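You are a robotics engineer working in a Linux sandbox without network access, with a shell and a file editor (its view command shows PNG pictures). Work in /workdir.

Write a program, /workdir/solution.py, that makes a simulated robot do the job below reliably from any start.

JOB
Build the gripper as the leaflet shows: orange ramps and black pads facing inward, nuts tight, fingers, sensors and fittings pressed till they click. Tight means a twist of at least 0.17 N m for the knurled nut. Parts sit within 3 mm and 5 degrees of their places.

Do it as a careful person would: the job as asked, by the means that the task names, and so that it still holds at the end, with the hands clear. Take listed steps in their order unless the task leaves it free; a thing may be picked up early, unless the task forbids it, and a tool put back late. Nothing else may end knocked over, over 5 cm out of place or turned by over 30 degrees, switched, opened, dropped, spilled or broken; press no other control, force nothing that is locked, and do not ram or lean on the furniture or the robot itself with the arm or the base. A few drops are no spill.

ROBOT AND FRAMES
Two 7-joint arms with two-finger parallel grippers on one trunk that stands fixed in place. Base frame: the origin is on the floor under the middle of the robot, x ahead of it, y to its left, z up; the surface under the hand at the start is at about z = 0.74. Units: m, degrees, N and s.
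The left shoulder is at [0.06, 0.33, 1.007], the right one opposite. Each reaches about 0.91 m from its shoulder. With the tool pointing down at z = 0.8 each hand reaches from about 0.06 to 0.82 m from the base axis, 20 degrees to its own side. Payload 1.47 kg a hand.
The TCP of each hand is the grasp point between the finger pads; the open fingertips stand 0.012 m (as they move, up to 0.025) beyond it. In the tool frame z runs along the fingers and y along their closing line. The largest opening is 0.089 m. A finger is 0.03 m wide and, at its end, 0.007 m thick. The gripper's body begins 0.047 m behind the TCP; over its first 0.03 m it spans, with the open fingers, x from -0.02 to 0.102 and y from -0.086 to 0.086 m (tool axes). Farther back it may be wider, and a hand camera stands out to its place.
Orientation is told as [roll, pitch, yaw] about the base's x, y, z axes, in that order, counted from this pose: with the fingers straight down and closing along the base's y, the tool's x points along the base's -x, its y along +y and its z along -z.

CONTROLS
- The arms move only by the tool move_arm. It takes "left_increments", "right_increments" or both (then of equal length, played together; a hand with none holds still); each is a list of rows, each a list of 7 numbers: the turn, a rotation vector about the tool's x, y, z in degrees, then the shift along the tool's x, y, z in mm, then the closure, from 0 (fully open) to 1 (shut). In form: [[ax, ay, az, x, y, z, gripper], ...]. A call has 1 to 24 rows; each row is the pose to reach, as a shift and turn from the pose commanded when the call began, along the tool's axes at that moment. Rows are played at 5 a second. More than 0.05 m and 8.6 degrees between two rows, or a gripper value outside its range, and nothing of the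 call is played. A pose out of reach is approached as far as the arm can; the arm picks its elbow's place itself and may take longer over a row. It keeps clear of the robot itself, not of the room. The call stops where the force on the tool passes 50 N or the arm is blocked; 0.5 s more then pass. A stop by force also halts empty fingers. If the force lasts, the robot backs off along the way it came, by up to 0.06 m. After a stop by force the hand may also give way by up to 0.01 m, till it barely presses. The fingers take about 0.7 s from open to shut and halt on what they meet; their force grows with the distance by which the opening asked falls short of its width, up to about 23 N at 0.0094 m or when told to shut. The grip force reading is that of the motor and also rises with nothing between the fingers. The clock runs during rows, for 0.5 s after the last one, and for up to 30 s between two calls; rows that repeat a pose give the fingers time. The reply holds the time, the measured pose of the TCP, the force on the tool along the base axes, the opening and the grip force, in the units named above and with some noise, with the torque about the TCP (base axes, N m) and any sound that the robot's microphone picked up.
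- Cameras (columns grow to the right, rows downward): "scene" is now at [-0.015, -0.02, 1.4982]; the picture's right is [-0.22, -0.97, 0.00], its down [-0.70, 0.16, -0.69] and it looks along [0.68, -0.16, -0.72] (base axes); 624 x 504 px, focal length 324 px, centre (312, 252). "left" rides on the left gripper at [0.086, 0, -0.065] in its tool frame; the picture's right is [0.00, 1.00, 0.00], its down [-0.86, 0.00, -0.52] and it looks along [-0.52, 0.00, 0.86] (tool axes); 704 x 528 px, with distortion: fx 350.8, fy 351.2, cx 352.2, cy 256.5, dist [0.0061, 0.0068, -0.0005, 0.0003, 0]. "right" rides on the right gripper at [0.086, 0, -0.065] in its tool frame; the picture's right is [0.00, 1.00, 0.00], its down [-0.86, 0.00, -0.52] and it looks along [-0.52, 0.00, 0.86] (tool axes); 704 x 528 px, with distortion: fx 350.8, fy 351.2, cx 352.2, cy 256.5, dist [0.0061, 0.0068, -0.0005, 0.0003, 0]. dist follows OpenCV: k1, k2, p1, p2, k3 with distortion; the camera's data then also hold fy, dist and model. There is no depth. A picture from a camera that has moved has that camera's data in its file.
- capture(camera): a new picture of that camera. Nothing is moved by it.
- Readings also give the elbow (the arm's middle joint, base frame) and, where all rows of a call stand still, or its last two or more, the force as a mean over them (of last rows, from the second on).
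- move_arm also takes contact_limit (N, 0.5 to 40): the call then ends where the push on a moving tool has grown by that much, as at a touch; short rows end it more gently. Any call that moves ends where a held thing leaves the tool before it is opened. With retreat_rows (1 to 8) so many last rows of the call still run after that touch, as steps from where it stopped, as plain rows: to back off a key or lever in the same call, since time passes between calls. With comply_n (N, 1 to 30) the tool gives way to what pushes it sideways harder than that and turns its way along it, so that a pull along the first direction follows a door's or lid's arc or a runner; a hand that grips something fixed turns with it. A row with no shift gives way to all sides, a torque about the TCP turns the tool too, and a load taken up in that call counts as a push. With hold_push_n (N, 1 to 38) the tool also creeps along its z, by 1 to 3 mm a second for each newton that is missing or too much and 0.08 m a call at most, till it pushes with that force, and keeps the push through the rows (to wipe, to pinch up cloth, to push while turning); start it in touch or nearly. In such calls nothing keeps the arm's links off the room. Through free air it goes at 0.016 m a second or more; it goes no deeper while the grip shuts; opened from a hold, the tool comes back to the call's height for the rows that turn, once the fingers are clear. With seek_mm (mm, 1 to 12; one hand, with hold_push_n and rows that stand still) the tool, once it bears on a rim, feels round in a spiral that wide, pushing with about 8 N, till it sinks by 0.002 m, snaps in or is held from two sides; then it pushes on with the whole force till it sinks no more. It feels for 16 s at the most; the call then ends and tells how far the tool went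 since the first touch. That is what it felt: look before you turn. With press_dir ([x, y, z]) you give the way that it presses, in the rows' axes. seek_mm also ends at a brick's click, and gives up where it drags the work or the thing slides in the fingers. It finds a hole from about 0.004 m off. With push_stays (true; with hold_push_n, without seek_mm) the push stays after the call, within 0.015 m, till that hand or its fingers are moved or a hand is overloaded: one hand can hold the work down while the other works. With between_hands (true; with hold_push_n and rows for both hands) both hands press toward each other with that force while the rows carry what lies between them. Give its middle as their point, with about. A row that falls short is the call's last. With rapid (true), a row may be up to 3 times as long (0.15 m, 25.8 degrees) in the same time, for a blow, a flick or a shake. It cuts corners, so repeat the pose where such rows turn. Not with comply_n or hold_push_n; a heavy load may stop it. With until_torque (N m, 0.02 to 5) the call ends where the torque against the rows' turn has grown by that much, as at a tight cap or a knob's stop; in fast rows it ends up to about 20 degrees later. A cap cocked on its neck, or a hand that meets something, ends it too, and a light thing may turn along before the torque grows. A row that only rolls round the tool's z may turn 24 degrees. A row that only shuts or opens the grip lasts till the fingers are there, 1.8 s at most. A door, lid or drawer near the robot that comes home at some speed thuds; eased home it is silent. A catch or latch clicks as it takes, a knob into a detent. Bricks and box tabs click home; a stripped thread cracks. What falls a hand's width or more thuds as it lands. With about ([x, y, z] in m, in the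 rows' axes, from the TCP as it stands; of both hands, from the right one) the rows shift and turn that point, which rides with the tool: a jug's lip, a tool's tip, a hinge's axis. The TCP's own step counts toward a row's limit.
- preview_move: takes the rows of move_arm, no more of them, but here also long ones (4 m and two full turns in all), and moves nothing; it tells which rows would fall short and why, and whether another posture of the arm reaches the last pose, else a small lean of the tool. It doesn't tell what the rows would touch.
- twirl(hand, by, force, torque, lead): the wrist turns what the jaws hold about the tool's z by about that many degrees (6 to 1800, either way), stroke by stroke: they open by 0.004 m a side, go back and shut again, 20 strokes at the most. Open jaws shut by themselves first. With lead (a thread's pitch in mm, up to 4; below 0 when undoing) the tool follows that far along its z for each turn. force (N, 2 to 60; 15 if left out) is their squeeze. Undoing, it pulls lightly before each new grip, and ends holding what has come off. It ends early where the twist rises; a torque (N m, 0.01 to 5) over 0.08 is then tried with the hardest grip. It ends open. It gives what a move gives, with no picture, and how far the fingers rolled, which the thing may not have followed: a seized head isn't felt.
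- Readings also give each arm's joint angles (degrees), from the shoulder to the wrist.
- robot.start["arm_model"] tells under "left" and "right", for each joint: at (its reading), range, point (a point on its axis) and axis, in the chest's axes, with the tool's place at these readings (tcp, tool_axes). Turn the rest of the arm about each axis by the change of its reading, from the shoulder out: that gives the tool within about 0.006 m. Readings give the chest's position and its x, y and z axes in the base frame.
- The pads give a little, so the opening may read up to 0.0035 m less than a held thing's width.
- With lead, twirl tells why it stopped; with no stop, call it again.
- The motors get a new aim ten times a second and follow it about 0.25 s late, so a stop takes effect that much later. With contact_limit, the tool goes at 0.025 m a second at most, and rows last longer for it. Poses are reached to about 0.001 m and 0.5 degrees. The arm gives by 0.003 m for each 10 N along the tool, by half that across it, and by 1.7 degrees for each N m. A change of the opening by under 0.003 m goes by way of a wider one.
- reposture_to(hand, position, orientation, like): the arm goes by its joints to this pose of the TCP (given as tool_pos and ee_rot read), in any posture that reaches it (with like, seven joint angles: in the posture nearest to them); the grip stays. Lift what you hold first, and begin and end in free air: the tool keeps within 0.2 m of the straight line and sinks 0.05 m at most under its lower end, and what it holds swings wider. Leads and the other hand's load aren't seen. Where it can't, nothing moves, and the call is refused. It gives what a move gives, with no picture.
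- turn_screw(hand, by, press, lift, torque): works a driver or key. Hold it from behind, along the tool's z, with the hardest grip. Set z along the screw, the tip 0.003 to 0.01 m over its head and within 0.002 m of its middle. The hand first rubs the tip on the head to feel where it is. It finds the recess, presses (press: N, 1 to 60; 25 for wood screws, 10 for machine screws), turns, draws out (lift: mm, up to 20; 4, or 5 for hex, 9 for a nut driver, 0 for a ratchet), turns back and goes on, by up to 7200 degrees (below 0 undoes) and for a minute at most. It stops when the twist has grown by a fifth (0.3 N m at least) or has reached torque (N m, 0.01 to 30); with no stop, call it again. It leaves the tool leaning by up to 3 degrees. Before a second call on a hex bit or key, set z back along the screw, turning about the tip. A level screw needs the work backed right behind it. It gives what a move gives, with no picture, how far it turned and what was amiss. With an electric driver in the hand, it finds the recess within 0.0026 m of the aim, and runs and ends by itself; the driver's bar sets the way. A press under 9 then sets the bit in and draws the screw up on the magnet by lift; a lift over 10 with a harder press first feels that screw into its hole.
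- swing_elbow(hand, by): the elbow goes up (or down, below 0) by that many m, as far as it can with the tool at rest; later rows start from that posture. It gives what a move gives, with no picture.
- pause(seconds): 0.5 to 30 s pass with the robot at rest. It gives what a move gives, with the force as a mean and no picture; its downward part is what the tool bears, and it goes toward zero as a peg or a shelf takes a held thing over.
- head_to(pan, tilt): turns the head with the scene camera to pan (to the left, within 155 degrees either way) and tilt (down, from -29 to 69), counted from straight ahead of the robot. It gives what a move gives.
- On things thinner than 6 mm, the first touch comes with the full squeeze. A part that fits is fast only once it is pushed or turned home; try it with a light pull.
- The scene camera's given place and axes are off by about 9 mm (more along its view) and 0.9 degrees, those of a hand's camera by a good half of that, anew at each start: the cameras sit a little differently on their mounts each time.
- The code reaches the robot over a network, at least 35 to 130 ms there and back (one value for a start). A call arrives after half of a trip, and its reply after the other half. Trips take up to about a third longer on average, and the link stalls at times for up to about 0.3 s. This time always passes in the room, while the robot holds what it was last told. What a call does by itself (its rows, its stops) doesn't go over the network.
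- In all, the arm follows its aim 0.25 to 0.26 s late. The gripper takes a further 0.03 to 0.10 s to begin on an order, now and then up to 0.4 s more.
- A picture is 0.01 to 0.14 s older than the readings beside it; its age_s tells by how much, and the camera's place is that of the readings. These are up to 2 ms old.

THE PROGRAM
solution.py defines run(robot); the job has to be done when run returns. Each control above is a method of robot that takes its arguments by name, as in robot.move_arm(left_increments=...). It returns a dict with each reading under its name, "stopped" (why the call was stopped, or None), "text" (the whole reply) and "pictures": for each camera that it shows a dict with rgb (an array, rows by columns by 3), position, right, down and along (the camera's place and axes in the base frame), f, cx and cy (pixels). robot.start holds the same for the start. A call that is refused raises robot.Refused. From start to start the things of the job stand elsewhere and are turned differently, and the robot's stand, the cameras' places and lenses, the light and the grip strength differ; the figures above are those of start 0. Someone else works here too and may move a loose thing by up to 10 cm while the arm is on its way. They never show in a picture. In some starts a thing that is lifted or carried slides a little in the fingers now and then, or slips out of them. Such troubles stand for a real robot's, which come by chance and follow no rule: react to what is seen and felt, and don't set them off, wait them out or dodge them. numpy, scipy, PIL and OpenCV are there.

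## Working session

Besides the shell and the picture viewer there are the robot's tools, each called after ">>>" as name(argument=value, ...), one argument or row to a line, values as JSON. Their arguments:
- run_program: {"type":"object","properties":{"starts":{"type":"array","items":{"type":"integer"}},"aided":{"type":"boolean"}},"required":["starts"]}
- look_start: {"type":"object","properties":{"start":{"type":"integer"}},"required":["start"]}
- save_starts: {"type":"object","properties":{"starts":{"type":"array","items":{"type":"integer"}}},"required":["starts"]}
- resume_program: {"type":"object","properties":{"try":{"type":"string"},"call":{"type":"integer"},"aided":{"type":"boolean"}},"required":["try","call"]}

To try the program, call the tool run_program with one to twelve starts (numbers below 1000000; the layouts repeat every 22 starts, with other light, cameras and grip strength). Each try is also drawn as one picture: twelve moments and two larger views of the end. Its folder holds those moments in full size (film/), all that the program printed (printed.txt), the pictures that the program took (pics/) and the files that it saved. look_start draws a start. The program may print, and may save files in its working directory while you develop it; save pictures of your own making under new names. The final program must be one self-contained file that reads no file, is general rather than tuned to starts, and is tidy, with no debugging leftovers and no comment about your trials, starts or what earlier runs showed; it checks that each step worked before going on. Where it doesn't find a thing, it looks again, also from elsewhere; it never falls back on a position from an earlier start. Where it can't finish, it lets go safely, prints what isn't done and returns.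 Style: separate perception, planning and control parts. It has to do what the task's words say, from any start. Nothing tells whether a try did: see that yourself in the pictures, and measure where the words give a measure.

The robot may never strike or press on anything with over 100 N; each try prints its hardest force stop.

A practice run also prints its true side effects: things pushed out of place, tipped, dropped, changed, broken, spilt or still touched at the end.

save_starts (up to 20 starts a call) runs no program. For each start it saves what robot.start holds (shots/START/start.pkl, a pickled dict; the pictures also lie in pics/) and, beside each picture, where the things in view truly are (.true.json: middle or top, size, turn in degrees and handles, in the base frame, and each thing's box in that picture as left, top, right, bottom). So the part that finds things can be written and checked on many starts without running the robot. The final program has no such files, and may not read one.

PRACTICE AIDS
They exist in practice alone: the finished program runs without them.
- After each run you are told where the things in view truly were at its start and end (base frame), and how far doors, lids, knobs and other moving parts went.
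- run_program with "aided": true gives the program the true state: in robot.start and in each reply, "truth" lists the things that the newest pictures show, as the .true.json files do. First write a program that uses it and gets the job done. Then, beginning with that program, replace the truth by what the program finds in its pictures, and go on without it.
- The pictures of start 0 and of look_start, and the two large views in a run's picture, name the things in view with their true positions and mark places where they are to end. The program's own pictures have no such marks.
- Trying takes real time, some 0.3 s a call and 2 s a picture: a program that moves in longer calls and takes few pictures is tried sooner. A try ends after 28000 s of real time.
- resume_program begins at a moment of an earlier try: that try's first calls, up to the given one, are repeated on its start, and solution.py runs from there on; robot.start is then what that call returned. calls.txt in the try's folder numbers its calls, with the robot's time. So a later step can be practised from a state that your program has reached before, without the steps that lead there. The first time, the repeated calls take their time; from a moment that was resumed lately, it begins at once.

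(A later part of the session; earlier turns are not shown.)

```bash
cd /workdir && cat src/i_control.py
```

```text
# ======================================================================================================================
# Control
# ======================================================================================================================

ROWS_PER_CALL = 22
GIVE = 0.3  # mm for each N along the tool
HOME_JOINTS = [-125, 22, 103, 118, -23, 69, -22]


class Trouble(Exception):
    """A step didn't work out; the job may try it again."""


def nearest_on(poses, pose):
    """The pose on a path that lies nearest to another."""
    line = [blend(a, b, share) for a, b in zip(poses, poses[1:]) for share in np.linspace(0, 1, 16)]
    return min(line, key=lambda other: np.linalg.norm(other[:3, 3] - pose[:3, 3]))


class Aim:
    """A Kalman filter for an arm's commanded pose, from which rows count but which no reading tells."""
    FRESH, ARRIVAL, DRIFT = (np.diag(np.repeat(spread, 3) ** 2) for spread in ((1.0, 0.3), (0.7, 0.12), (0.07, 0.02)))

    def __init__(self, pose):
        self.pose, self.doubt = pose, self.FRESH.copy()

    def follow(self, pose):
        """Over a step, an error in the turn grows into one in the place."""
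        growth = np.eye(6)
        growth[:3, 3:] = np.cross(np.eye(3), np.radians(pose[:3, 3] - self.pose[:3, 3])).T
        self.pose, self.doubt = pose, growth @ self.doubt @ growth.T + self.DRIFT

    def blur(self, way):
        self.doubt[:3, :3] += np.outer(way, way)

    def correct(self, measured):
        """Takes in the pose at which the arm has come to rest in free air."""
        miss = np.r_[measured[:3, 3] - self.pose[:3, 3], turn_vector(measured[:3, :3] @ self.pose[:3, :3].T)]
        surprising = miss ** 2 > 12 * np.diag(self.doubt + self.ARRIVAL)
        doubt = self.doubt + np.diag(surprising * miss ** 2)
        gain = doubt @ np.linalg.inv(doubt + self.ARRIVAL)
        self.pose, self.doubt = nudged(self.pose, gain @ miss), doubt - gain @ doubt


class Rig:
    """The robot with its latest readings."""

    def __init__(self, robot):
        self.robot, self.readings, self.sounds = robot, robot.start, []
        self.arms = [Arm(self, side) for side in ("left", "right")]

    def call(self, name, **arguments):
        try:
            self.readings = getattr(self.robot, name)(**arguments)
        except self.robot.Refused as refusal:
            raise Trouble(f"{name} was refused: {refusal}") from None
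        self.sounds += re.findall(r"snap|click|pop", str(self.readings.get("heard", "")))
        return self.readings

    @property
    def latched(self):
        """Whether the last latch that was heard took hold; None if none was heard."""
        return self.sounds[-1] != "pop" if self.sounds else None


class Arm:
    """One arm with its gripper and camera."""

    def __init__(self, rig, side):
        self.rig, self.side = rig, side
        start = rig.robot.start
        shoulder = np.asarray(start["chest position"]) + start["arm_model"][side]["point"][0] @ np.asarray(start["chest axes"])
        self.reach = Reach(side, 1000 * shoulder)
        self.closure = 0.0
        self.take_aim()
        self.mount = Mount(inverse(self.pose) @ stated_pose(self.picture()))

    def reading(self, name):
        return np.asarray(self.rig.readings[f"{self.side}_{name}"], float)

    @property
    def pose(self):
        return frame(1000 * self.reading("tool_pos"), Rotation.from_euler("xyz", self.reading("ee_rot"), degrees=True).as_matrix() @ DOWN)

    @property
    def aim(self):
        return self.commanded.pose

    @property
    def opening(self):
        return 1000 * float(self.reading("grip_width"))

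    @property
    def roll(self):
        return float(self.reading("joint angles")[6])

    def rows(self, poses):
        rows, last = [], np.zeros(3)
        for step in (inverse(self.aim) @ pose for pose in poses):
            short = turn_vector(step[:3, :3])
            last = min(short, short - 360 * unit(short), key=lambda way: np.linalg.norm(way - last))
            rows.append(np.r_[last, step[:3, 3], self.closure].tolist())
        return {f"{self.side}_increments": rows}

    def play(self, poses, **options):
        """Plays poses that lie a row apart. Returns whether a touch, as asked by contact_limit, ended them."""
        for first in range(0, len(poses), ROWS_PER_CALL):
            batch, began = poses[first:first + ROWS_PER_CALL], self.aim
            reply = self.rig.call("move_arm", **self.rows(batch), **options)
            if "on the row's line" in (reply["stopped"] or ""):
                self.commanded.follow(nearest_on([began] + batch, self.pose))
                self.commanded.blur(2 * unit(batch[-1][:3, 3] - began[:3, 3]))
                return True
            if reply["stopped"] or "out of reach" in reply["text"]:
                self.take_aim()
                raise Trouble(f"the {self.side} hand was held up: {reply['stopped'] or 'out of reach'}")
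            self.commanded.follow(batch[-1])
        return False

    def take_aim(self):
        """Starts anew from the measured pose, after a call that left the commanded one unknown."""
        self.commanded = Aim(self.pose)

    def through(self, waypoints, step=40.0):
        poses, roll = [self.aim], self.roll
        for waypoint in waypoints:
            poses += self.reach.between(poses[-1], waypoint, step, roll)
            roll = None
        return poses[1:]

    def go(self, waypoints, step=40.0):
        """Moves through free air and comes to rest."""
        self.play(self.through(waypoints, step) + [waypoints[-1]] * 2)
        self.commanded.correct(self.pose)

    def feel(self, waypoints, limit):
        """Moves slowly till it is there or the push has grown by the limit, and then stops pushing. Returns the way left."""
        began, poses = self.aim, self.through(waypoints, 4.0)
        if not self.play(poses + poses[-1:] * 2, contact_limit=limit):
            reached = nearest_on([began] + poses, self.pose)
            if np.linalg.norm(self.reading("ft_force")) < 1.8:
                self.commanded.correct(self.pose)
            elif gap_between(reached, self.aim)[0] > 2:
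                self.play([reached] * 3)
        return gap_between(self.pose, waypoints[-1])[0]

    def ease(self):
        """Stops pulling at a part that has snapped in just as the hand gave way."""
        pull = -self.reading("ft_force")[2]
        if pull > 2:
            self.play([shifted(self.aim, -GIVE * pull * Z)] * 3)
            self.take_aim()

    def grip(self):
        self.closure = 1.0
        self.play([self.aim] * 4)
        return self.opening

    def let_go(self, opening):
        self.set_opening(opening)
        self.play([self.aim] * 4)

    @property
    def holds(self):
        return self.closure == 1.0 and self.opening > 3

    def seek(self, force, width):
        """Pushes down and feels round for an opening."""
        try:
            self.rig.call("move_arm", **self.rows([self.aim] * 4), hold_push_n=force, seek_mm=width,
                          press_dir=(-Z @ self.aim[:3, :3]).tolist())
        finally:
            self.take_aim()

    def twirl(self, degrees, torque, lead):
        """Turns what is between the fingers. Returns how far they rolled, and whether the twist rose to the torque."""
        try:
            reply = self.rig.call("twirl", hand=self.side, by=degrees, force=15, torque=torque, lead=lead)
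        finally:
            self.take_aim()
            self.set_opening(self.opening)
        return reply.get("fingers rolled", 0.0), "torque asked" in (reply["stopped"] or "")

    @property
    def home(self):
        return frame((450, -560 * self.reach.sign, 980), attitude(-170 * self.reach.sign))

    @property
    def parked(self):
        return gap_between(self.pose, self.home)[0] < 15

    @property
    def cramped(self):
        """Whether the shoulder has folded over or a joint nears the end of its range."""
        joints = self.reading("joint angles")
        return joints[1] < 3 or np.abs(joints[[0, 2, 4]]).max() > 150

    def shortfall(self, waypoints):
        """The number of the first of these poses that the arm would fall short of; None if it reaches them all."""
        poses, ends = [self.aim], []
        for number, waypoint in enumerate(waypoints):
            steps = self.reach.between(poses[-1], waypoint, 1000, None if number else self.roll, 120)
            poses, ends = poses + steps, ends + [number] * len(steps)
        try:
            row = re.search(r"fall short: rows? (\d+)", self.rig.robot.preview_move(**self.rows(poses[1:]))["text"])
        except self.rig.robot.Refused:
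            return None
        return ends[int(row.group(1)) - 1] if row else None

    def park(self):
        """Goes aside, from free air, and takes up a posture with room in every joint."""
        try:
            self.rig.call("reposture_to", hand=self.side, position=(self.home[:3, 3] / 1000).tolist(),
                          orientation=[0, 0, yaw_and_lean(self.home[:3, :3])[0]], like=HOME_JOINTS)
        finally:
            self.take_aim()

    def set_opening(self, opening):
        """Takes effect with the next rows."""
        self.closure = float(np.clip(1 - opening / FULL_OPENING, 0, 1))

    @property
    def asked_opening(self):
        return (1 - self.closure) * FULL_OPENING

    def picture(self):
        return self.rig.robot.capture(camera=self.side)["pictures"][self.side]

    def look(self):
        return View(self.picture(), self.mount, self.pose, self.opening)
```

```bash
cd /workdir && cat src/j_job.py
```

```text
# ======================================================================================================================
# The job
# ======================================================================================================================

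TABLE_HEIGHT = 740.0
FIRST_LOOKS = (("right", 500, -80, -15), ("left", 500, 120, 15), ("right", 480, -330, -15), ("right", 400, -80, -15))

# Pictures for the right hand, mirrored for the left: the point looked at (from the body), bearing, slant and distance.
SURVEY = (((-110, -130, 0), 0, 15, 290), ((-15, 0, 54), -10, 40, 190), ((-40, -230, 0), -60, 25, 290), ((-15, 0, 54), -90, 5, 180),
          ((70, -130, 0), -170, 20, 270), ((-15, 0, 54), -180, 35, 180), ((-15, 0, 54), -270, 5, 180), ((0, -130, 0), -270, 30, 280))
SEARCH = (((-170, -60, 0), 0, 5, 260), ((-120, -280, 0), -30, 10, 260), ((130, -300, 0), -20, 30, 280), ((140, -80, 0), 0, 25, 250),
          ((0, -80, 10), -260, 45, 200), ((40, -30, 10), -190, 40, 210))

TRIES_PER_SEAT, PLANS_PER_MOVE = 14, 12
PITCH, THREAD, TORQUE = 1.0, 6.2, 0.23  # the nuts' pitch and their way on the studs in mm, and the twist to reach in N m


class Job:
    """Fills the seats in the leaflet's order. After any trouble it clears the hands, looks again and plans anew."""

    def __init__(self, robot):
        self.rig = Rig(robot)
        self.arms = {arm.side: arm for arm in self.rig.arms}
        self.bench = self.planner = None
        self.surveyed, self.surveys = False, 0
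        self.carried = self.imprint = None  # the move whose part is in a hand, and how it lies there
        self.fixed = None  # the last seat whose part was felt to be home and fast
        self.overlooked = []  # places at which a close view didn't show the part that was mapped there

    @property
    def open_seats(self):
        return SEATS[self.bench.filled if self.bench else 0:]

    def build(self):
        for arm in self.rig.arms:
            with contextlib.suppress(Trouble):
                arm.park()
        for seat in SEATS:
            for _ in range(TRIES_PER_SEAT):
                if seat not in self.open_seats:
                    break
                try:
                    self.advance(seat)
                except (Trouble, ArithmeticError, LookupError, ValueError, cv2.error) as trouble:
                    print(f"{seat.name}: {trouble}")
                    self.clear_hands()
                    self.surveyed = False
            if seat in self.open_seats:
                return

    def advance(self, seat):
        """Makes one move toward filling the seat."""
        if not self.surveyed:
            self.survey(seat)
            if (seat.fixing == "lay" or self.fixed is seat) and self.bench.fill():
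                return
        arm, move = self.plan(seat)
        self.take(arm, move)
        if move.way_out is not None:
            self.bring(arm, move)
        if move.seat:
            self.fit(arm, move)
        else:
            self.set_down(arm, move)

    def plan(self, seat):
        """The next move that the robot's own preview agrees with, and its arm made ready."""
        for _ in range(PLANS_PER_MOVE):
            move = self.planner.next_move(seat)
            if move is None:
                break
            arm = self.ready(move.reach.side)
            beyond = arm.shortfall([move.hover, move.grasp, move.arrival, move.release])
            if beyond is None:
                return arm, move
            self.planner.avoid(move.reach, move.grasp if beyond < 2 else move.release, 2)
        self.planner.failures.clear()
        raise Trouble("there is no way to take such a part")

    # Getting about ----------------------------------------------------------------------------------------------------

    def space(self):
        """For moves among the parts; or, as long as they aren't mapped, well above them and short of the leaflet."""
        if self.surveyed:
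            return Space.on(self.bench, self.carried and self.carried.part)
        if not self.bench:
            return Space(TABLE_HEIGHT + 90)
        x, y, z = self.bench.body[:3, 3]
        return Space(z + 90, self.bench.assembly + [(leaflet_shape(x + 165, y - 600, y + 600, z), np.eye(4))])

    def travel(self, arm, goal):
        shapes = [(hand_shape(round(max(arm.opening, arm.asked_opening))), np.eye(4))]
        if self.carried:
            shapes.append((self.carried.part.kind.shape, inverse(self.carried.grip.tool)))
        waypoints = route(arm.reach, self.space(), shapes, arm.aim, goal, arm.roll)
        if waypoints is None:
            raise Trouble(f"the {arm.side} hand has no free way")
        arm.go(waypoints)

    def withdraw(self, arm):
        """Takes an empty hand up out of the work and parks it."""
        rise = TABLE_HEIGHT + 200 - arm.aim[2, 3]
        if rise > 0:
            first = shifted(arm.aim, min(rise, 40) * Z)
            inward = min(max(arm.reach.stretch(first) - 570, 0), 50) * unit((arm.reach.shoulder - first[:3, 3]) * (1, 1, 0))
            with contextlib.suppress(Trouble):
                arm.go([first, shifted(arm.aim, rise * Z + inward)])
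        with contextlib.suppress(Trouble):
            arm.go([shifted(arm.aim, max(arm.home[2, 3] - arm.aim[2, 3], 0) * Z - 30 * X), arm.home])
        with contextlib.suppress(Trouble):
            arm.park()
        if not arm.parked:
            raise Trouble(f"the {arm.side} arm didn't get out of the way")

    def ready(self, side):
        """That arm, in a good posture and with the other one out of its way."""
        for arm in self.rig.arms:
            if arm.cramped if arm.side == side else not arm.parked:
                self.withdraw(arm)
        return self.arms[side]

    def clear_hands(self):
        """Sets down what is held and parks both arms."""
        for arm in self.rig.arms:
            if arm.holds and self.carried:
                with contextlib.suppress(Trouble):
                    self.put_aside(arm, self.carried)
            if not arm.parked:
                with contextlib.suppress(Trouble):
                    if arm.closure == 1.0:
                        arm.let_go(max(arm.opening + 8, 12))
                    self.carried = None
                    self.withdraw(arm)

    # Looking ----------------------------------------------------------------------------------------------------------

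    def find_body(self):
        for side, x, y, yaw in FIRST_LOOKS:
            arm = self.ready(side)
            self.travel(arm, frame((x, y, TABLE_HEIGHT + 260), attitude(yaw)))
            body, support = find_body(arm.look(), TABLE_HEIGHT)
            if support > 0.45:
                return body
        raise Trouble("the gripper's body isn't in sight")

    def photograph(self, plan):
        """Takes the pictures of a plan with both hands, from other bearings at each survey."""
        views, aside = [], wrapped(17 * self.surveys, 60)
        for side in sorted(self.arms, key=lambda side: self.arms[side].parked):
            arm, mirror = self.ready(side), self.arms[side].reach.sign
            arm.set_opening(FULL_OPENING)
            for point, heading, slant, distance in plan:
                target = self.bench.body[:3, 3] + np.multiply(point, (1, mirror, 1))
                for pose in itertools.islice(viewpoints(arm.reach, self.space(), target, mirror * heading + aside, slant, distance), 1):
                    try:
                        self.travel(arm, pose)
                        views.append(arm.look())
                    except Trouble:
                        self.withdraw(arm)
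        return views

    def survey(self, seat):
        """Maps the bench; the first time, it also finds the body and where the cameras really sit."""
        if not self.planner:
            self.bench = None
            self.bench = Bench(self.find_body())
        views = self.photograph(SURVEY)
        if not self.planner:
            self.bench.body, agreeing = calibrate(views, self.bench.body)
            if len(agreeing) < 2 or min(agreeing.values()) < 3:
                raise Trouble("the pictures of the body don't agree")
            self.planner = Planner(self.bench, [arm.reach for arm in self.rig.arms])
        self.bench.map(views)
        if self.bench.missing:
            self.bench.map(views + self.photograph(SEARCH), thorough=True)
        self.surveys += 1
        if not any(part.kind is seat.kind for part in self.bench.loose):
            raise Trouble("no such part is in sight")
        self.surveyed = True

    def relocate(self, arm, part):
        """Takes a close look at the part. The map is believed instead if it has shown the part there a second time."""
        pose = locate(arm.look(), part, self.bench)
        if pose is not None:
            part.pose = pose
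        elif not any(np.linalg.norm(part.middle - place) < 3 for place in self.overlooked):
            self.overlooked.append(part.middle)
            raise Trouble("the part isn't where it was")

    def check_load(self, arm, move):
        """Looks at the part in the hand, and takes a slide into the grip."""
        slide = self.imprint.slide(arm.look())
        if slide is not None:
            move.grip = replace(move.grip, tool=inverse(shifted(self.imprint.held, slide * Z)))

    # Handling ---------------------------------------------------------------------------------------------------------

    def take(self, arm, move):
        """Closes the fingers on the part and notes how it lies between them."""
        arm.set_opening(move.opening)
        self.travel(arm, move.hover)
        if move.way_out is not None:
            self.relocate(arm, move.part)
        if arm.feel([shifted(move.hover, -12 * move.way_in), move.grasp], 4) > 2.5 and arm.feel([move.grasp], 3) > 2.5:
            self.give_up(arm, move, "the fingers met something on their way to the part")
        if abs(arm.grip() - move.grip.width) > 3.5:
            self.give_up(arm, move, "the fingers didn't close on the part")
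        planned, middle = inverse(move.grip.tool), move.part.kind.shape.middle
        error = carry(inverse(arm.pose), move.part.middle) - carry(planned, middle)
        self.imprint = Imprint(arm.look(), move.part.kind, shifted(planned, error * (1, 0, 1)), self.bench.things(without=move.part))
        move.grip = replace(move.grip, tool=inverse(self.imprint.held))
        self.carried = move

    def give_up(self, arm, move, reason):
        """Leaves the part where it is, and backs off."""
        self.planner.avoid(move.reach, move.grasp)
        self.carried = None
        arm.let_go(move.opening)
        arm.feel([move.hover], 10)
        raise Trouble(reason)

    def bring(self, arm, move):
        """Lifts the part and carries it to above its goal."""
        start = arm.aim
        if arm.feel([shifted(start, 3 * Z + 15 * move.way_out), shifted(start, HOVER * move.way_out)], 10) > 5:
            arm.feel([start], 10)
            self.give_up(arm, move, "the part doesn't come free")
        self.travel(arm, move.arrival)
        if abs(arm.opening - move.grip.width) > 3.5:
            raise Trouble("the part has shifted in the fingers")
        self.check_load(arm, move)
        if move.seat:
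            arm.feel([shifted(move.release, (move.seat.depth + 4) * Z)], 4)

    def put_aside(self, arm, move):
        """Takes the part in the hand to a free place on the table."""
        rise = move.arrival[2, 3] - arm.aim[2, 3]
        if rise > 0 and np.linalg.norm(arm.aim[:2, 3] - move.release[:2, 3]) < 15 and arm.feel([shifted(arm.aim, rise * Z)], 15) > 5:
            raise Trouble("the part doesn't come free")
        move = self.carried = (self.planner.to_table(move, move.seat) or self.planner.to_table(move, None)
                               or replace(move, goal=move.part.pose, seat=None))
        self.travel(arm, move.arrival)
        self.check_load(arm, move)
        self.set_down(arm, move)

    def set_down(self, arm, move):
        for limit in (3, 5):
            arm.feel([shifted(move.release, min(15, self.height(arm, move)) * Z), shifted(move.release, -10 * Z)], limit)
            if self.height(arm, move) < 2:
                break
        if self.height(arm, move) > 12:
            self.planner.avoid(move.reach, move.release, 2)
            raise Trouble("the place on the table isn't free")
        self.let_go(arm, move, HOVER)
        move.part.pose = settled(move.part.kind, move.goal, self.bench.ground.z)

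    def let_go(self, arm, move, rise):
        arm.let_go(move.opening)
        self.carried = None
        arm.go([shifted(arm.aim, 10 * Z), shifted(arm.aim, rise * Z)], 15)

    @staticmethod
    def height(arm, move):
        """How far the part in the hand is above its goal."""
        return arm.pose[2, 3] - move.release[2, 3]

    # Fitting ----------------------------------------------------------------------------------------------------------

    def fit(self, arm, move):
        """Sends the part home, makes it fast, lets go and looks whether it is there."""
        seat = move.seat
        self.rig.sounds.clear()
        self.insert(arm, move, THREAD if seat.fixing == "screw" else 0.0)
        if seat.fixing == "click":
            self.latch(arm, move)
        elif seat.fixing == "screw":
            self.screw_down(arm, move)
        self.let_go(arm, move, 35)
        if self.rig.latched is False:
            raise Trouble("the part has come loose again")
        self.fixed, pose = seat, pose_in_seat([arm.look()], seat, self.bench)
        move.part.pose = move.part.pose if pose is None else pose
        if pose is None or not self.bench.fill():
            raise Trouble("the part isn't seen in its place")

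    def insert(self, arm, move, level):
        """Lowers the part till it rests so far above its seat: gently, feeling round for the way, and more firmly."""
        for limit, seeking in ((6, False), (8, True), (12, False), (8, True)):
            if seeking:
                arm.seek(10, 3)
                self.check_load(arm, move)
            target = shifted(arm.aim, (level - self.height(arm, move)) * Z) if seeking else shifted(move.release, level * Z)
            if self.height(arm, move) > level - 1 or seeking:
                arm.feel([shifted(target, -(1 + limit / 3) * Z)], limit)
            if self.height(arm, move) < level + 1.5 or self.rig.latched:
                return
        self.planner.avoid(move.reach, move.release)
        raise Trouble("the part doesn't go in")

    def latch(self, arm, move):
        """Presses the part till it clicks, or holds against a light pull."""
        for force in (11, 15, 19):
            arm.ease()
            if self.rig.latched:
                return
            arm.seek(force, 2)
        if not self.rig.latched:
            pressed = self.height(arm, move)
            arm.feel([shifted(arm.aim, 2.5 * Z)], 3)
            if self.height(arm, move) > pressed + 1.2 or self.rig.latched is False:
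                raise Trouble("the part doesn't click home")

    def screw_down(self, arm, move):
        """Turns the nut down till it is tight. One that binds early is backed off and started again."""
        way = min(self.height(arm, move), THREAD)
        for _ in range(3):
            turned = self.tighten(arm, move, way)
            if turned > 360 * (way / PITCH - 1.5):
                return
            arm.twirl(-(turned + 90), 2 * TORQUE, -PITCH)
            arm.let_go(move.opening)
        raise Trouble("the nut binds before it is down")

    def tighten(self, arm, move, way):
        """Turns the nut, which has so far to go, till the twist has risen twice running. Returns the angle turned."""
        turned, stops = 0.0, 0
        while True:
            rolled, risen = arm.twirl(90 if stops else 720, TORQUE, PITCH)
            turned, stops = turned + rolled, stops + 1 if risen else 0
            if stops == 2:
                return turned
            if turned > 360 * (way / PITCH + 4) or rolled < 1 and not risen:
                raise Trouble("the nut doesn't tighten")
            arm.go([shifted(move.release, max(way - turned / 360 * PITCH, 0) * Z)])


def run(robot):
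    job = Job(robot)
    try:
        job.build()
    finally:
        job.clear_hands()
        print("Not done: " + ", ".join(seat.name for seat in job.open_seats) if job.open_seats else "The gripper is built.")
```

```bash
cd /workdir && cat dev/lib.py dev/trace.py dev/drop.py dev/bodyviews.py dev/case15.py dev/edit.py dev/lying.py dev/lycase.py
```

```text
import glob,pickle,os,sys
_src=''.join(open(f).read() for f in sorted(glob.glob('/workdir/src/*.py')))
open('/tmp/allsrc.py','w').write(_src)
exec(compile(_src,'/tmp/allsrc.py','exec'))
def draw(view,items,scale=3,box_=None,gamma=.8,pad=15):
    lines=[outline(view,s,inverse(view.pose)@p) for s,p in items]
    allp=np.vstack([l.pixels for l in lines]+[np.zeros((0,2))])
    if box_ is None:
        if not len(allp): allp=np.array([[300,200.],[400,300]])
        c=(allp.min(0)+allp.max(0))/2;h=(allp.max(0)-allp.min(0)).max()/2+pad;box_=(c[0]-h,c[1]-h,c[0]+h,c[1]+h)
    if scale>20: scale=scale/(box_[2]-box_[0])
    M=np.array([[-scale,0,scale*box_[2]],[0,-scale,scale*box_[3]]],float)
    im=cv2.warpAffine(np.ascontiguousarray(view.rgb[...,::-1]),M,(int(round((box_[2]-box_[0])*scale)),int(round((box_[3]-box_[1])*scale))),flags=cv2.INTER_CUBIC)
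    im=(255*(im/255.)**gamma).astype('u1')
    for p in allp@M[:,:2].T+M[:,2]: cv2.circle(im,(int(p[0]*16),int(p[1]*16)),16,(255,0,255),-1,cv2.LINE_AA,4)
    return im
def grid(ims,n=4):
    ims=list(ims)
    while len(ims)%n: ims.append(np.zeros_like(ims[0]))
    return np.vstack([np.hstack(ims[i:i+n]) for i in range(0,len(ims),n)])
np.set_printoptions(precision=2,suppress=True,linewidth=160)
def tool_of(r,side): return frame(1000*np.array(r[side+'_tool_pos']),Rotation.from_euler('xyz',r[side+'_ee_rot'],degrees=True).as_matrix()@DOWN)
def start_view(d,side):
    T=tool_of(d,side);p=d['pictures'][side]
    return View(p,Mount(inverse(T)@stated_pose(p)),T,d[side+'_grip_width']*1000)
def load_log(path,only=None):
    log,seats,body=pickle.load(open(path,'rb'))
    mounts=dict(left=Mount(seats[0]),right=Mount(seats[1]));views=[]
    for n,e in enumerate(log):
        if only is not None and n not in only: views.append(None);continue
        v=View({**e['pic'],'rgb':cv2.imdecode(e['pic']['rgb'],1)},mounts[e['side']],e['tool'],e['opening']);v.tag=e['tag'];v.side=e['side'];v.truth=e['truth'];views.append(v)
    return views,mounts,body
NAMES={'brass piston':PISTON,'guide bar':BAR,'sliding jaw':JAW,'spacer bush':BUSH,'gripper finger':FINGER,'knurled nut':NUT,'jaw sensor':SENSOR,'blue air fitting':BLUE_FITTING,'red air fitting':RED_FITTING}
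def true_parts(views):
    th={}
    for v in views:
        for t in v.truth or []:
            if t['name'] in NAMES:
                c=np.array(t['centre'])*1000
                if not any(n==t['name'] and np.linalg.norm(c-np.array(k))<5 for n,k in th): th[(t['name'],tuple(c))]=t
    out=[]
    for (n,c),t in th.items():
        k=NAMES[n];yaw=t['yaw']+(180 if k in(JAW,FINGER) else 90)
        R=turn(Z,yaw);out.append((k,frame(np.array(c)-R@k.shape.middle,R),t['tilt']))
        if k is not BAR: out[-1][1][2,3]=740
    return out
def dataset(path):
    views,mounts,body=load_log(path)
    B,ok=calibrate(views,find_body(views[0],740)[0]);return views,B
def load_bench(n):
    B,parts,g,lf,cl=pickle.load(open(f'/workdir/dev/scene_{n}.pkl','rb'))
    G=Ground.__new__(Ground);vars(G).update(g);G.leaflets=[leaflet_shape(p[:,0].min(),p[:,1].min()+25,p[:,1].max()-25,G.z) for p in lf]
    return Bench(B,G,cl,[Part(KINDS[k],p) for k,p in parts])
REACHES=[Reach('left',(60,330,1007)),Reach('right',(60,-330,1007))]

import pickle,time,atexit
np.set_printoptions(precision=2,suppress=True,linewidth=220)
_LOG=open('trace.txt','w');_J=[];_PICS=[];_TAG=['']
def _say(*a):
    t=_J[0].rig.readings['time'] if _J else 0
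    print(f'{t:6.1f}',*a,file=_LOG,flush=True)
_print=print
def print(*a,**k):
    _print(*a,**k)
    if 'file' not in k: _say('>>>',*a)
def _wrap(owner,name,after=None,before=None):
    g=globals();f=getattr(owner,name) if owner else g[name]
    def w(*a,**k):
        if before: before(*a,**k)
        r=f(*a,**k)
        if after: after(r,*a,**k)
        return r
    if owner: setattr(owner,name,w)
    else: g[name]=w
def _rel(p): return p-_J[0].bench.body[:3,3]
def _picture(self):
    c=self.rig.robot.capture(camera=self.side);p=c['pictures'][self.side]
    _PICS.append(dict(tag=_TAG[0],side=self.side,pic={**p,'rgb':cv2.imencode('.png',p['rgb'])[1]},tool=self.pose,opening=self.opening,truth=c.get('truth'),time=c.get('time')))
    return p
Arm.picture=_picture
_wrap(Job,'__init__',after=lambda r,j,*a:_J.append(j))
def _call(r,rig,name,**k):
    side=k.get('hand') or ('left' if 'left_increments' in k else 'right');a=[x for x in getattr(rig,'arms',[]) if x.side==side][0];j=_J[0]
    opts={x:y for x,y in k.items() if x in('contact_limit','seek_mm','by','torque')};ref=''
    extra={x:y for x,y in r.items() if not x.startswith(('left_','right_','text','pict','truth','chest','head','time','stopped','left joints','right joints'))}
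    if name=='move_arm' and 'contact_limit' in k and not j.carried: ref=' rel.aim '+str((a.pose-a.aim)[:3,3])
    if j.carried: ref=' rel.goal '+str((a.pose-j.carried.release)[:3,3])
    if (opts and (r['stopped'] or (j.carried and opts.get('contact_limit')!=10))) or extra or r['stopped'] or name!='move_arm':
        _say(f"     {side[0]} {name} {opts}{ref} F{a.reading('ft_force')} w{a.opening:.1f} g{a.reading('grip_force')} {(r['stopped'] or '').replace('the force on the tool changed by as much as was asked','TOUCH')[:150].split('; the commanded')[0]} {extra or ''}")
_wrap(Rig,'call',after=_call)
def _move(m,P,seat):
    if m is None: return
    _say(f"MOVE {seat.name}: {m.reach.side} {m.part.kind.name} at {_rel(m.part.middle)} up{m.part.pose[2,2]:.2f} w{m.grip.width:.0f}/{m.opening:.0f} lean{angle_between(m.grasp[:3,2],-Z):.0f} u{inverse(m.grip.tool)[0,3]:.0f} way{m.way_in if m.way_in[2]<.999 else ''}{m.way_out if m.way_out is None or m.way_out[2]<.999 else ''} st{m.reach.stretch(m.grasp):.0f}/{m.reach.stretch(m.release):.0f} roll{m.reach.roll(m.grasp):.0f}/{m.reach.roll(m.release):.0f} -> {'seat' if m.seat else _rel(m.goal[:3,3])}")
_wrap(Planner,'next_move',after=_move)
_wrap(Planner,'avoid',after=lambda r,P,reach,pose,*c:_say('  avoid',reach.side,_rel(pose[:3,3]),c))
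def _loc(r,view,part,bench):
    ev=Evidence([view],bench.things(without=part));p=part.pose if r is None else r
    _PICS[-1].update(tag='locate',kind=KINDS.index(part.kind),pose=p)
    _say(f"   locate #{len(_PICS)-1} {'NONE' if r is None else ''} d{(p-part.pose)[:2,3]} a{gap_between(p,part.pose)[1]:.1f} like {likeness(ev,part.kind,p,[view]):.2f} edge {edge_support(part.kind.shape,p,[view],ev.known):.2f} j{_J[0].arms[_PICS[-1]['side']].reading('joint angles').round().astype(int)}")
_wrap(None,'locate',after=_loc)
def _imp(r,im,view,kind,expected,blockers):
    im.kind=kind;_PICS[-1].update(tag='imprint',kind=KINDS.index(kind),pose=view.tool@im.held,expected=expected)
    _say(f"   imprint #{len(_PICS)-1} shift{(im.held-expected)[:3,3]} weight {im.weights.sum():.0f} self {im.agreement(view,0):.2f}")
_wrap(Imprint,'__init__',after=_imp)
def _inh(r,im,view):
    sc=np.array([im.agreement(view,x) for x in im.SLIDES]);far=np.abs(im.SLIDES-(r or 0))>1.2
    _PICS[-1].update(tag='held',kind=KINDS.index(im.kind),pose=view.tool@shifted(im.held,(r or 0)*Z))
    _say(f"   held #{len(_PICS)-1} {im.kind.name} {'SLID' if r is None or abs(r)>.7 else ''} {r} best {sc.max():.2f} at0 {sc[np.abs(im.SLIDES)<.6].max():.2f} other {sc[far].max():.2f}")
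_wrap(Imprint,'slide',after=_inh)
def _seat(r,views,seat,bench):
    pose=bench.body@seat.pose
    if len(views)==1: _PICS[-1].update(tag='seat',kind=KINDS.index(seat.kind),pose=pose if r is None else r,seat=seat.name)
    _say(f"   seated #{len(_PICS)-1} {seat.name} n{len(views)}",None if r is None else f"d{(r-pose)[:3,3]} a{gap_between(r,pose)[1]:.1f} edge {edge_support(seat.kind.shape,r,views,bench.assembly):.2f}")
_wrap(None,'pose_in_seat',after=_seat)
_INN=[]
_wrap(Aim,'correct',before=lambda a,m:_INN.append(np.r_[m[:3,3]-a.pose[:3,3],turn_vector(m[:3,:3]@a.pose[:3,:3].T),np.sqrt(np.diag(a.doubt))]))
_wrap(Arm,'grip',after=lambda r,a:_say(f"   grip {r:.1f} g{a.reading('grip_force')} F{a.reading('ft_force')}"))
_wrap(Bench,"map",after=lambda r,b,v,**k:_say(f'MAP {len(v)} views (to #{len(_PICS)-1}) body {b.body[:3,3]} {bearing(b.body[:,0]):.2f}: {len(b.loose)}/{len(SEATS)-b.filled}',[(p.kind.name,_rel(p.middle).round().tolist(),round(float(p.pose[2,2]),2)) for p in b.loose if p.pose[2,2]<.99 or p.middle[2]>b.body[2,3]+30], "filled",b.filled))
_run=run
def run(robot):
    t=time.time()
    try: _run(robot)
    finally:
        j=_J[0];pickle.dump((_PICS,[a.mount.seat for a in j.rig.arms],j.bench and j.bench.body),open('log.pkl','wb'));np.save('inn.npy',np.array(_INN));_print('real',round(time.time()-t),'cpu',round(time.process_time()))

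# dev: lets each part fall once over the body
_RNG=[];_DROPPED=set();_bring=Job.bring
def _dropping(self,arm,move):
    if not _RNG: _RNG.append(np.random.default_rng(int(self.bench.body[0,3]*1000)))
    rng=_RNG[0]
    if not DROPS: DROPS.extend(rng.permutation(14)[:6].tolist());_say("DROPS",sorted(DROPS))
    if move.seat and move.seat not in _DROPPED and SEATS.index(move.seat) in DROPS:
        _DROPPED.add(move.seat)
        start=arm.aim;arm.feel([shifted(start,3*Z+15*move.way_out),shifted(start,HOVER*move.way_out)],10)
        top=92 if self.bench.filled>5 else 57;over=self.bench.body[:3,3]
        off=np.r_[rng.uniform(-14,14),rng.uniform(-22,22),0]
        goal=shifted(move.arrival,off)
        while not self.space().clear([(hand_shape(45),np.eye(4)),(move.part.kind.shape,inverse(move.grip.tool))],goal,5): goal=shifted(goal,4*Z)
        self.travel(arm,goal)
        _say('DROP',move.seat.name,_rel((arm.pose@inverse(move.grip.tool))[:3,3]))
        arm.let_go(move.grip.width+12);arm.go([shifted(arm.aim,60*Z)]);arm.grip()
        raise Trouble('dropped on purpose')
    return _bring(self,arm,move)
Job.bring=_dropping
_wrap(None,'tumbled',after=lambda r,ev,kind,middle:_say(f'   tumbled {kind.name} {_rel(middle)} -> {r[0]:.2f} {_rel(r[1].middle)} axis {r[1].pose[:3,2]}'))
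DROPS=[]
# bodyviews.py RUN:last ... : crops of the body in the 4 nearest views among the 28 up to 'last'
exec(open('/workdir/dev/lib.py').read())
rows=[]
for spec in sys.argv[1:]:
    run,last=spec.split(':');last=int(last)
    views,mounts,body=load_log(f'/workdir/runs/{run}/log.pkl',range(max(0,last-27),last+1));vs=[v for v in views if v]
    c=body[:3,3]+(-10,0,60);ims=[]
    for v in nearest_views(vs,c,8)[::2]:
        p=v.project(c)[0];h=115*350/np.linalg.norm(v.eye-c);ims.append(cv2.resize(draw(v,[],400,(p[0]-h,p[1]-h,p[0]+h,p[1]+h)),(400,400)))
    cv2.putText(ims[0],spec,(4,16),0,.5,(0,255,255),1);rows+=ims
cv2.imwrite('/tmp/show.png',grid(rows,4))
exec(open('/workdir/dev/lib.py').read())
views,mounts,body=load_log('/workdir/runs/031_start15/log.pkl',range(60,76))
vs=[v for v in views if v]
b=Bench(body,filled=8);b.map(vs)
part=[p for p in b.loose if p.kind is BLUE_FITTING][0]
print(part.pose, part.middle-body[:3,3])
near=b.clutter[np.linalg.norm(b.clutter-part.middle,axis=1)<70]-part.middle
print(len(near));
for z in np.unique(near[:,2].round()): 
    q=near[near[:,2].round()==z];print(z,len(q),q[:,:2].min(0),q[:,:2].max(0))
ims=[]
for v in nearest_views(vs,part.middle,4):
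    im=draw(v,[part.thing],400,pad=70);ims.append(cv2.resize(im,(400,400)))
cv2.imwrite('/tmp/show.png',grid(ims,4))
pickle.dump((body,[(KINDS.index(p.kind),p.pose) for p in b.loose],b.clutter),open('/tmp/c15.pkl','wb'))
import time
exec(open('/workdir/dev/plan.py').read().split("exec(open('/workdir/dev/lib.py').read())")[1].split('def simulate')[0])
t=time.time();m=Planner(b,REACHES).next_move(SEATS[8]);print(m and tell(m,b),time.time()-t, m and carry(m.grasp,hand_shape(16).solids[0].points)[:,2].min()-body[2,3])
P=Planner(b,REACHES).bolder(40);sp=Space.on(P.bench,part)
gs=list(carrying_grips(part,sp.floor));print(len(gs))
for g in gs[:40]:
    T=part.pose@g.tool;wide=hand_shape(round(g.width+5))
    print(round(angle_between(T[:3,2],-Z)),(T[:3,2]).round(2),[ (round(r.stretch(T)),round(r.roll(T))) for r in REACHES],round(sp.headroom(wide,T),1),round(sp.gap(wide,T),1),len(P.pickups(sp,part,g,TOLERANCES[2])))
def sub(path, old, new):
    path='/workdir/src/'+path
    s=open(path).read(); assert s.count(old)==1,(path,old,s.count(old)); open(path,'w').write(s.replace(old,new))
# every kind in every rest, thrown at random places near the body
exec(open('/workdir/dev/plan.py').read().split('def simulate')[0])
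rng=np.random.default_rng(int(sys.argv[1]))
for seat in [SEATS[i] for i in (0,2,4,5,7,9,11,13)]:
  for r,rest in enumerate(seat.kind.rests):
    if r==0 or seat.kind is BAR or (len(sys.argv)>2 and sys.argv[2] not in seat.kind.name): continue
    SCENE=int(rng.choice(sorted(int(f.split('_')[-1][:-4]) for f in glob.glob('/workdir/dev/scene_*.pkl'))));b=load_bench(SCENE)
    b.filled=SEATS.index(seat);keep=[]
    for s in SEATS[b.filled+1:]:
        p=[p for p in b.loose if p.kind is s.kind and p not in keep];keep+=p[:1]
    b.loose=keep;sp=Space.on(b)
    while True:
        pose=frame(b.body[:3,3]+(rng.uniform(-150,90),rng.uniform(-170,170),0),turn(Z,rng.uniform(0,360)))@rest
        if sp.gap(seat.kind.shape,pose)>1 and b.ground.holds(carry(pose,seat.kind.shape.points),10).all(): break
    part=Part(seat.kind,pose);b.loose.append(part);P=Planner(b,REACHES);t=time.time();out=[]
    for i in range(7):
        m=P.next_move(seat)
        if m is None: out.append('NO MOVE');break
        out.append('seat' if m.seat else f"{'' if m.part is part else m.part.kind.name} lean{angle_between(m.grasp[:3,2],-Z):.0f}/{angle_between(m.release[:3,2],-Z):.0f}+{m.opening-m.grip.width:.0f} up{m.goal[2,2]:.1f}")
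        if m.seat: break
        m.part.pose=settled(m.part.kind,m.goal,b.ground.z)
    if out[-1]!='seat': b.loose[-1]=Part(seat.kind,pose) if b.loose[-1] is part else None;pickle.dump((SCENE,SEATS.index(seat),pose),open(f'/tmp/ly_{sys.argv[1]}_{SEATS.index(seat)}_{r}.pkl','wb'))
    print(seat.kind.name,r,SCENE,b.body[:2,3].round(),(carry(pose,seat.kind.shape.middle)-b.body[:3,3]).round(),f'{time.time()-t:.0f}s',' | '.join(out),flush=True)
exec(open('/workdir/dev/plan.py').read().split('def simulate')[0])
def setup(scene,index,pose):
    b=load_bench(scene);b.filled=index;keep=[]
    for s in SEATS[b.filled+1:]:
        p=[p for p in b.loose if p.kind is s.kind and p not in keep];keep+=p[:1]
    part=Part(SEATS[index].kind,pose);b.loose=keep+[part];return b,part
def play(b,part):
    P=Planner(b,REACHES);t=time.time();out=[];seat=SEATS[b.filled]
    for i in range(7):
        m=P.next_move(seat)
        if m is None: out.append('NO MOVE');break
        out.append('seat' if m.seat else f"{'' if m.part is part else m.part.kind.name} lean{angle_between(m.grasp[:3,2],-Z):.0f}/{angle_between(m.release[:3,2],-Z):.0f}+{m.opening-m.grip.width:.0f} up{m.goal[2,2]:.1f}")
        if m.seat: break
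        m.part.pose=settled(m.part.kind,m.goal,b.ground.z)
    return f'{time.time()-t:.0f}s '+' | '.join(out)
if __name__=='__main__':
    for f in glob.glob('/tmp/ly_*.pkl'): print(f,play(*setup(*pickle.load(open(f,'rb')))))
    for tilt,lift,roll in ((30,9,1),(-22,7,1),(12,4,1),(8,13,0)):
        b=load_bench(1);pose=frame(b.body[:3,3]+(-130,30,lift),turn(Z,20))@frame(rotation=turn(Y if roll else X,tilt));b,part=setup(1,5,pose);b.loose=[part];b.clutter=b.clutter[:0]
        print('bar',tilt,play(b,part))
```

```bash
cd /workdir && ls runs | tr '\n' ' '; echo; grep -h ">>>" runs/02[5-9]_*/trace.txt runs/03[01]_*/trace.txt -H | cut -c1-190 | sed 's/runs\///; s/\/trace.txt//' | grep -v "is built" | head -120
```

```text
002_start1 004_start1 005_start7 006_start7 007_start7 008_start7 009_start7 010_start7 011_start7 012_start110 012_start111 012_start112 012_start113 012_start123 012_start124 012_start126 012_start127 012_start130 012_start131 013_start7 014_start7 015_start7 016_start7 017_start7 018_start7 019_start12 019_start17 019_start3 019_start7 020_start12 020_start7 021_start12 022_start12 023_start12 024_start12 025_start12 026_start12 027_start0 027_start1 027_start2 027_start3 027_start4 027_start5 027_start6 027_start8 028_start4 029_start1 029_start10 029_start11 029_start2 029_start3 029_start6 029_start8 029_start9 030_start2 031_start11 031_start12 031_start13 031_start14 031_start15 031_start16 031_start17 031_start18 031_start19 031_start20 032_start0 032_start15 032_start21 032_start4 032_start5 032_start7 
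027_start0: 162.3 >>> left jaw: the part isn't where it was
027_start0: 251.5 >>> left jaw: the part isn't where it was
027_start0: 394.6 >>> left bush: the fingers met something on their way to the part
027_start0:1140.2 >>> left sensor: the fingers met something on their way to the part
027_start0:1375.4 >>> right finger: the place on the table isn't free
027_start1: 105.7 >>> piston: the part isn't where it was
027_start1: 208.4 >>> piston: the part isn't where it was
027_start1: 314.2 >>> piston: the part isn't where it was
027_start1: 413.2 >>> piston: the part isn't where it was
027_start1: 511.3 >>> piston: the part isn't where it was
027_start1: 611.5 >>> piston: the part isn't where it was
027_start1: 710.7 >>> piston: the part isn't where it was
027_start1: 811.1 >>> piston: the part isn't where it was
027_start1: 909.6 >>> piston: the part isn't where it was
027_start1:1010.1 >>> piston: the part isn't where it was
027_start1:1016.4 >>> Not done: piston, left jaw, right jaw, left bush, right bush, guide bar, left nut, right nut, blue fitting, red fitting, left sensor, right sensor, left 
027_start2: 128.3 >>> left jaw: the part isn't where it was
027_start2: 214.5 >>> left jaw: the part isn't where it was
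027_start2: 303.9 >>> left jaw: the part isn't where it was
027_start2: 392.6 >>> left jaw: the part isn't where it was
027_start2: 481.4 >>> left jaw: the part isn't where it was
027_start2: 569.1 >>> left jaw: the part isn't where it was
027_start2: 657.9 >>> left jaw: the part isn't where it was
027_start2: 745.8 >>> left jaw: the part isn't where it was
027_start2: 834.4 >>> left jaw: the part isn't where it was
027_start2: 922.5 >>> left jaw: the part isn't where it was
027_start2: 929.0 >>> Not done: left jaw, right jaw, left bush, right bush, guide bar, left nut, right nut, blue fitting, red fitting, left sensor, right sensor, left finger, 
027_start3: 184.3 >>> right jaw: the fingers met something on their way to the part
027_start3: 278.0 >>> right jaw: the part isn't where it was
027_start3: 374.4 >>> right jaw: the part isn't where it was
027_start3: 531.1 >>> left bush: the fingers met something on their way to the part
027_start3: 788.3 >>> left nut: the fingers met something on their way to the part
027_start3:1122.6 >>> right nut: the part isn't where it was
027_start3:1217.3 >>> right nut: the part isn't where it was
027_start3:1311.6 >>> right nut: the fingers met something on their way to the part
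027_start3:1405.8 >>> right nut: the part isn't where it was
027_start3:1501.1 >>> right nut: the part isn't where it was
027_start3:1597.9 >>> right nut: the part isn't where it was
027_start3:1693.5 >>> right nut: the fingers met something on their way to the part
027_start3:1787.0 >>> right nut: the part isn't where it was
027_start3:1887.3 >>> right nut: the fingers met something on their way to the part
027_start3:1978.7 >>> right nut: the part isn't where it was
027_start3:1985.4 >>> Not done: right nut, blue fitting, red fitting, left sensor, right sensor, left finger, right finger
027_start4: 105.3 >>> piston: the fingers met something on their way to the part
027_start4: 268.1 >>> right jaw: the part isn't where it was
027_start4:1091.8 >>> right sensor: the fingers met something on their way to the part
027_start4:1283.2 >>> right finger: the part isn't where it was
027_start4:1370.2 >>> right finger: the part isn't where it was
027_start5: 220.5 >>> left bush: the part isn't where it was
027_start5: 934.5 >>> left finger: the fingers met something on their way to the part
027_start5:1096.2 >>> right finger: the fingers met something on their way to the part
027_start6: 171.0 >>> right jaw: the part isn't where it was
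027_start6: 937.6 >>> blue fitting: the part isn't where it was
027_start6:1024.4 >>> blue fitting: the part isn't where it was
027_start6:1110.2 >>> blue fitting: the part isn't where it was
027_start6:1195.9 >>> blue fitting: the part isn't where it was
027_start6:1281.3 >>> blue fitting: the part isn't where it was
027_start6:1366.7 >>> blue fitting: the part isn't where it was
027_start6:1451.8 >>> blue fitting: the part isn't where it was
027_start6:1537.6 >>> blue fitting: the part isn't where it was
027_start6:1624.0 >>> blue fitting: the part isn't where it was
027_start6:1710.3 >>> blue fitting: the part isn't where it was
027_start6:1718.3 >>> Not done: blue fitting, red fitting, left sensor, right sensor, left finger, right finger
027_start8: 953.5 >>> right finger: there is no way to take such a part
027_start8:1026.0 >>> right finger: there is no way to take such a part
027_start8:1100.6 >>> right finger: there is no way to take such a part
027_start8:1176.8 >>> right finger: there is no way to take such a part
027_start8:1251.2 >>> right finger: there is no way to take such a part
027_start8:1296.9 >>> right finger: reposture_to was refused: it found no way there; nothing moved
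027_start8:1361.0 >>> right finger: there is no way to take such a part
027_start8:1436.7 >>> right finger: there is no way to take such a part
027_start8:1510.5 >>> right finger: there is no way to take such a part
027_start8:1584.9 >>> right finger: there is no way to take such a part
027_start8:1599.9 >>> Not done: right finger
029_start1: 347.0 >>> guide bar: the left hand was held up: stopped in row 19 (left hand): the held thing left the tool; the commanded pose is now the measured one
029_start1: 481.7 >>> guide bar: the left hand was held up: stopped in row 5 (left hand): the held thing left the tool; the commanded pose is now the measured one
029_start1: 581.4 >>> guide bar: the fingers met something on their way to the part
029_start1: 678.7 >>> guide bar: the left hand was held up: stopped in row 14 (left hand): the held thing left the tool; the commanded pose is now the measured one
029_start11: 780.8 >>> blue fitting: the part isn't where it was
029_start11: 909.7 >>> blue fitting: no such part is in sight
029_start11:1142.1 >>> right sensor: the fingers met something on their way to the part
029_start11:1234.8 >>> right sensor: the fingers met something on their way to the part
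029_start11:1327.8 >>> right sensor: the fingers met something on their way to the part
029_start11:1422.3 >>> right sensor: the fingers met something on their way to the part
029_start11:1514.0 >>> right sensor: the fingers met something on their way to the part
029_start11:1609.9 >>> right sensor: the fingers met something on their way to the part
029_start11:1703.2 >>> right sensor: the fingers met something on their way to the part
029_start11:1797.6 >>> right sensor: the fingers met something on their way to the part
029_start11:1889.7 >>> right sensor: the fingers met something on their way to the part
029_start11:1984.2 >>> right sensor: the fingers met something on their way to the part
029_start11:2075.7 >>> right sensor: the fingers met something on their way to the part
029_start11:2168.7 >>> right sensor: the fingers met something on their way to the part
029_start11:2263.0 >>> right sensor: the fingers met something on their way to the part
029_start11:2357.8 >>> right sensor: the fingers met something on their way to the part
029_start11:2364.1 >>> Not done: right sensor, left finger, right finger
029_start6: 193.3 >>> right jaw: the part has shifted in the fingers
029_start9: 183.7 >>> right jaw: the fingers didn't close on the part
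031_start12: 985.5 >>> left finger: the part has shifted in the fingers
031_start12:1167.4 >>> right finger: the left hand was held up: stopped in row 10 (left hand): the held thing left the tool; the commanded pose is now the measured one
031_start14: 426.5 >>> guide bar: the left hand was held up: stopped in row 15 (left hand): the held thing left the tool; the commanded pose is now the measured one
031_start15: 708.3 >>> blue fitting: the part isn't seen in its place
031_start15: 776.6 >>> blue fitting: there is no way to take such a part
031_start15: 848.4 >>> blue fitting: there is no way to take such a part
031_start15: 923.0 >>> blue fitting: there is no way to take such a part
031_start15: 997.1 >>> blue fitting: there is no way to take such a part
031_start15:1069.2 >>> blue fitting: there is no way to take such a part
031_start15:1141.0 >>> blue fitting: there is no way to take such a part
031_start15:1214.6 >>> blue fitting: there is no way to take such a part
031_start15:1287.5 >>> blue fitting: there is no way to take such a part
031_start15:1360.5 >>> blue fitting: there is no way to take such a part
031_start15:1434.3 >>> blue fitting: there is no way to take such a part
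031_start15:1507.8 >>> blue fitting: there is no way to take such a part
031_start15:1579.0 >>> blue fitting: there is no way to take such a part
031_start15:1650.8 >>> blue fitting: there is no way to take such a part
031_start15:1665.7 >>> Not done: blue fitting, red fitting, left sensor, right sensor, left finger, right finger
031_start16: 109.8 >>> piston: the fingers didn't close on the part
031_start16:1009.0 >>> left sensor: the part doesn't click home
031_start16:1205.1 >>> left finger: the right hand was held up: stopped in row 12 (right hand): the held thing left the tool; the commanded pose is now the measured one
031_start17: 485.5 >>> left nut: the part isn't where it was
031_start17:1276.9 >>> right finger: the fingers met something on their way to the part
```

```bash
cd /workdir && python dev/bodyviews.py 032_start0:85 032_start5:59 032_start7:53 032_start7:137
```

```text
(no output)
```

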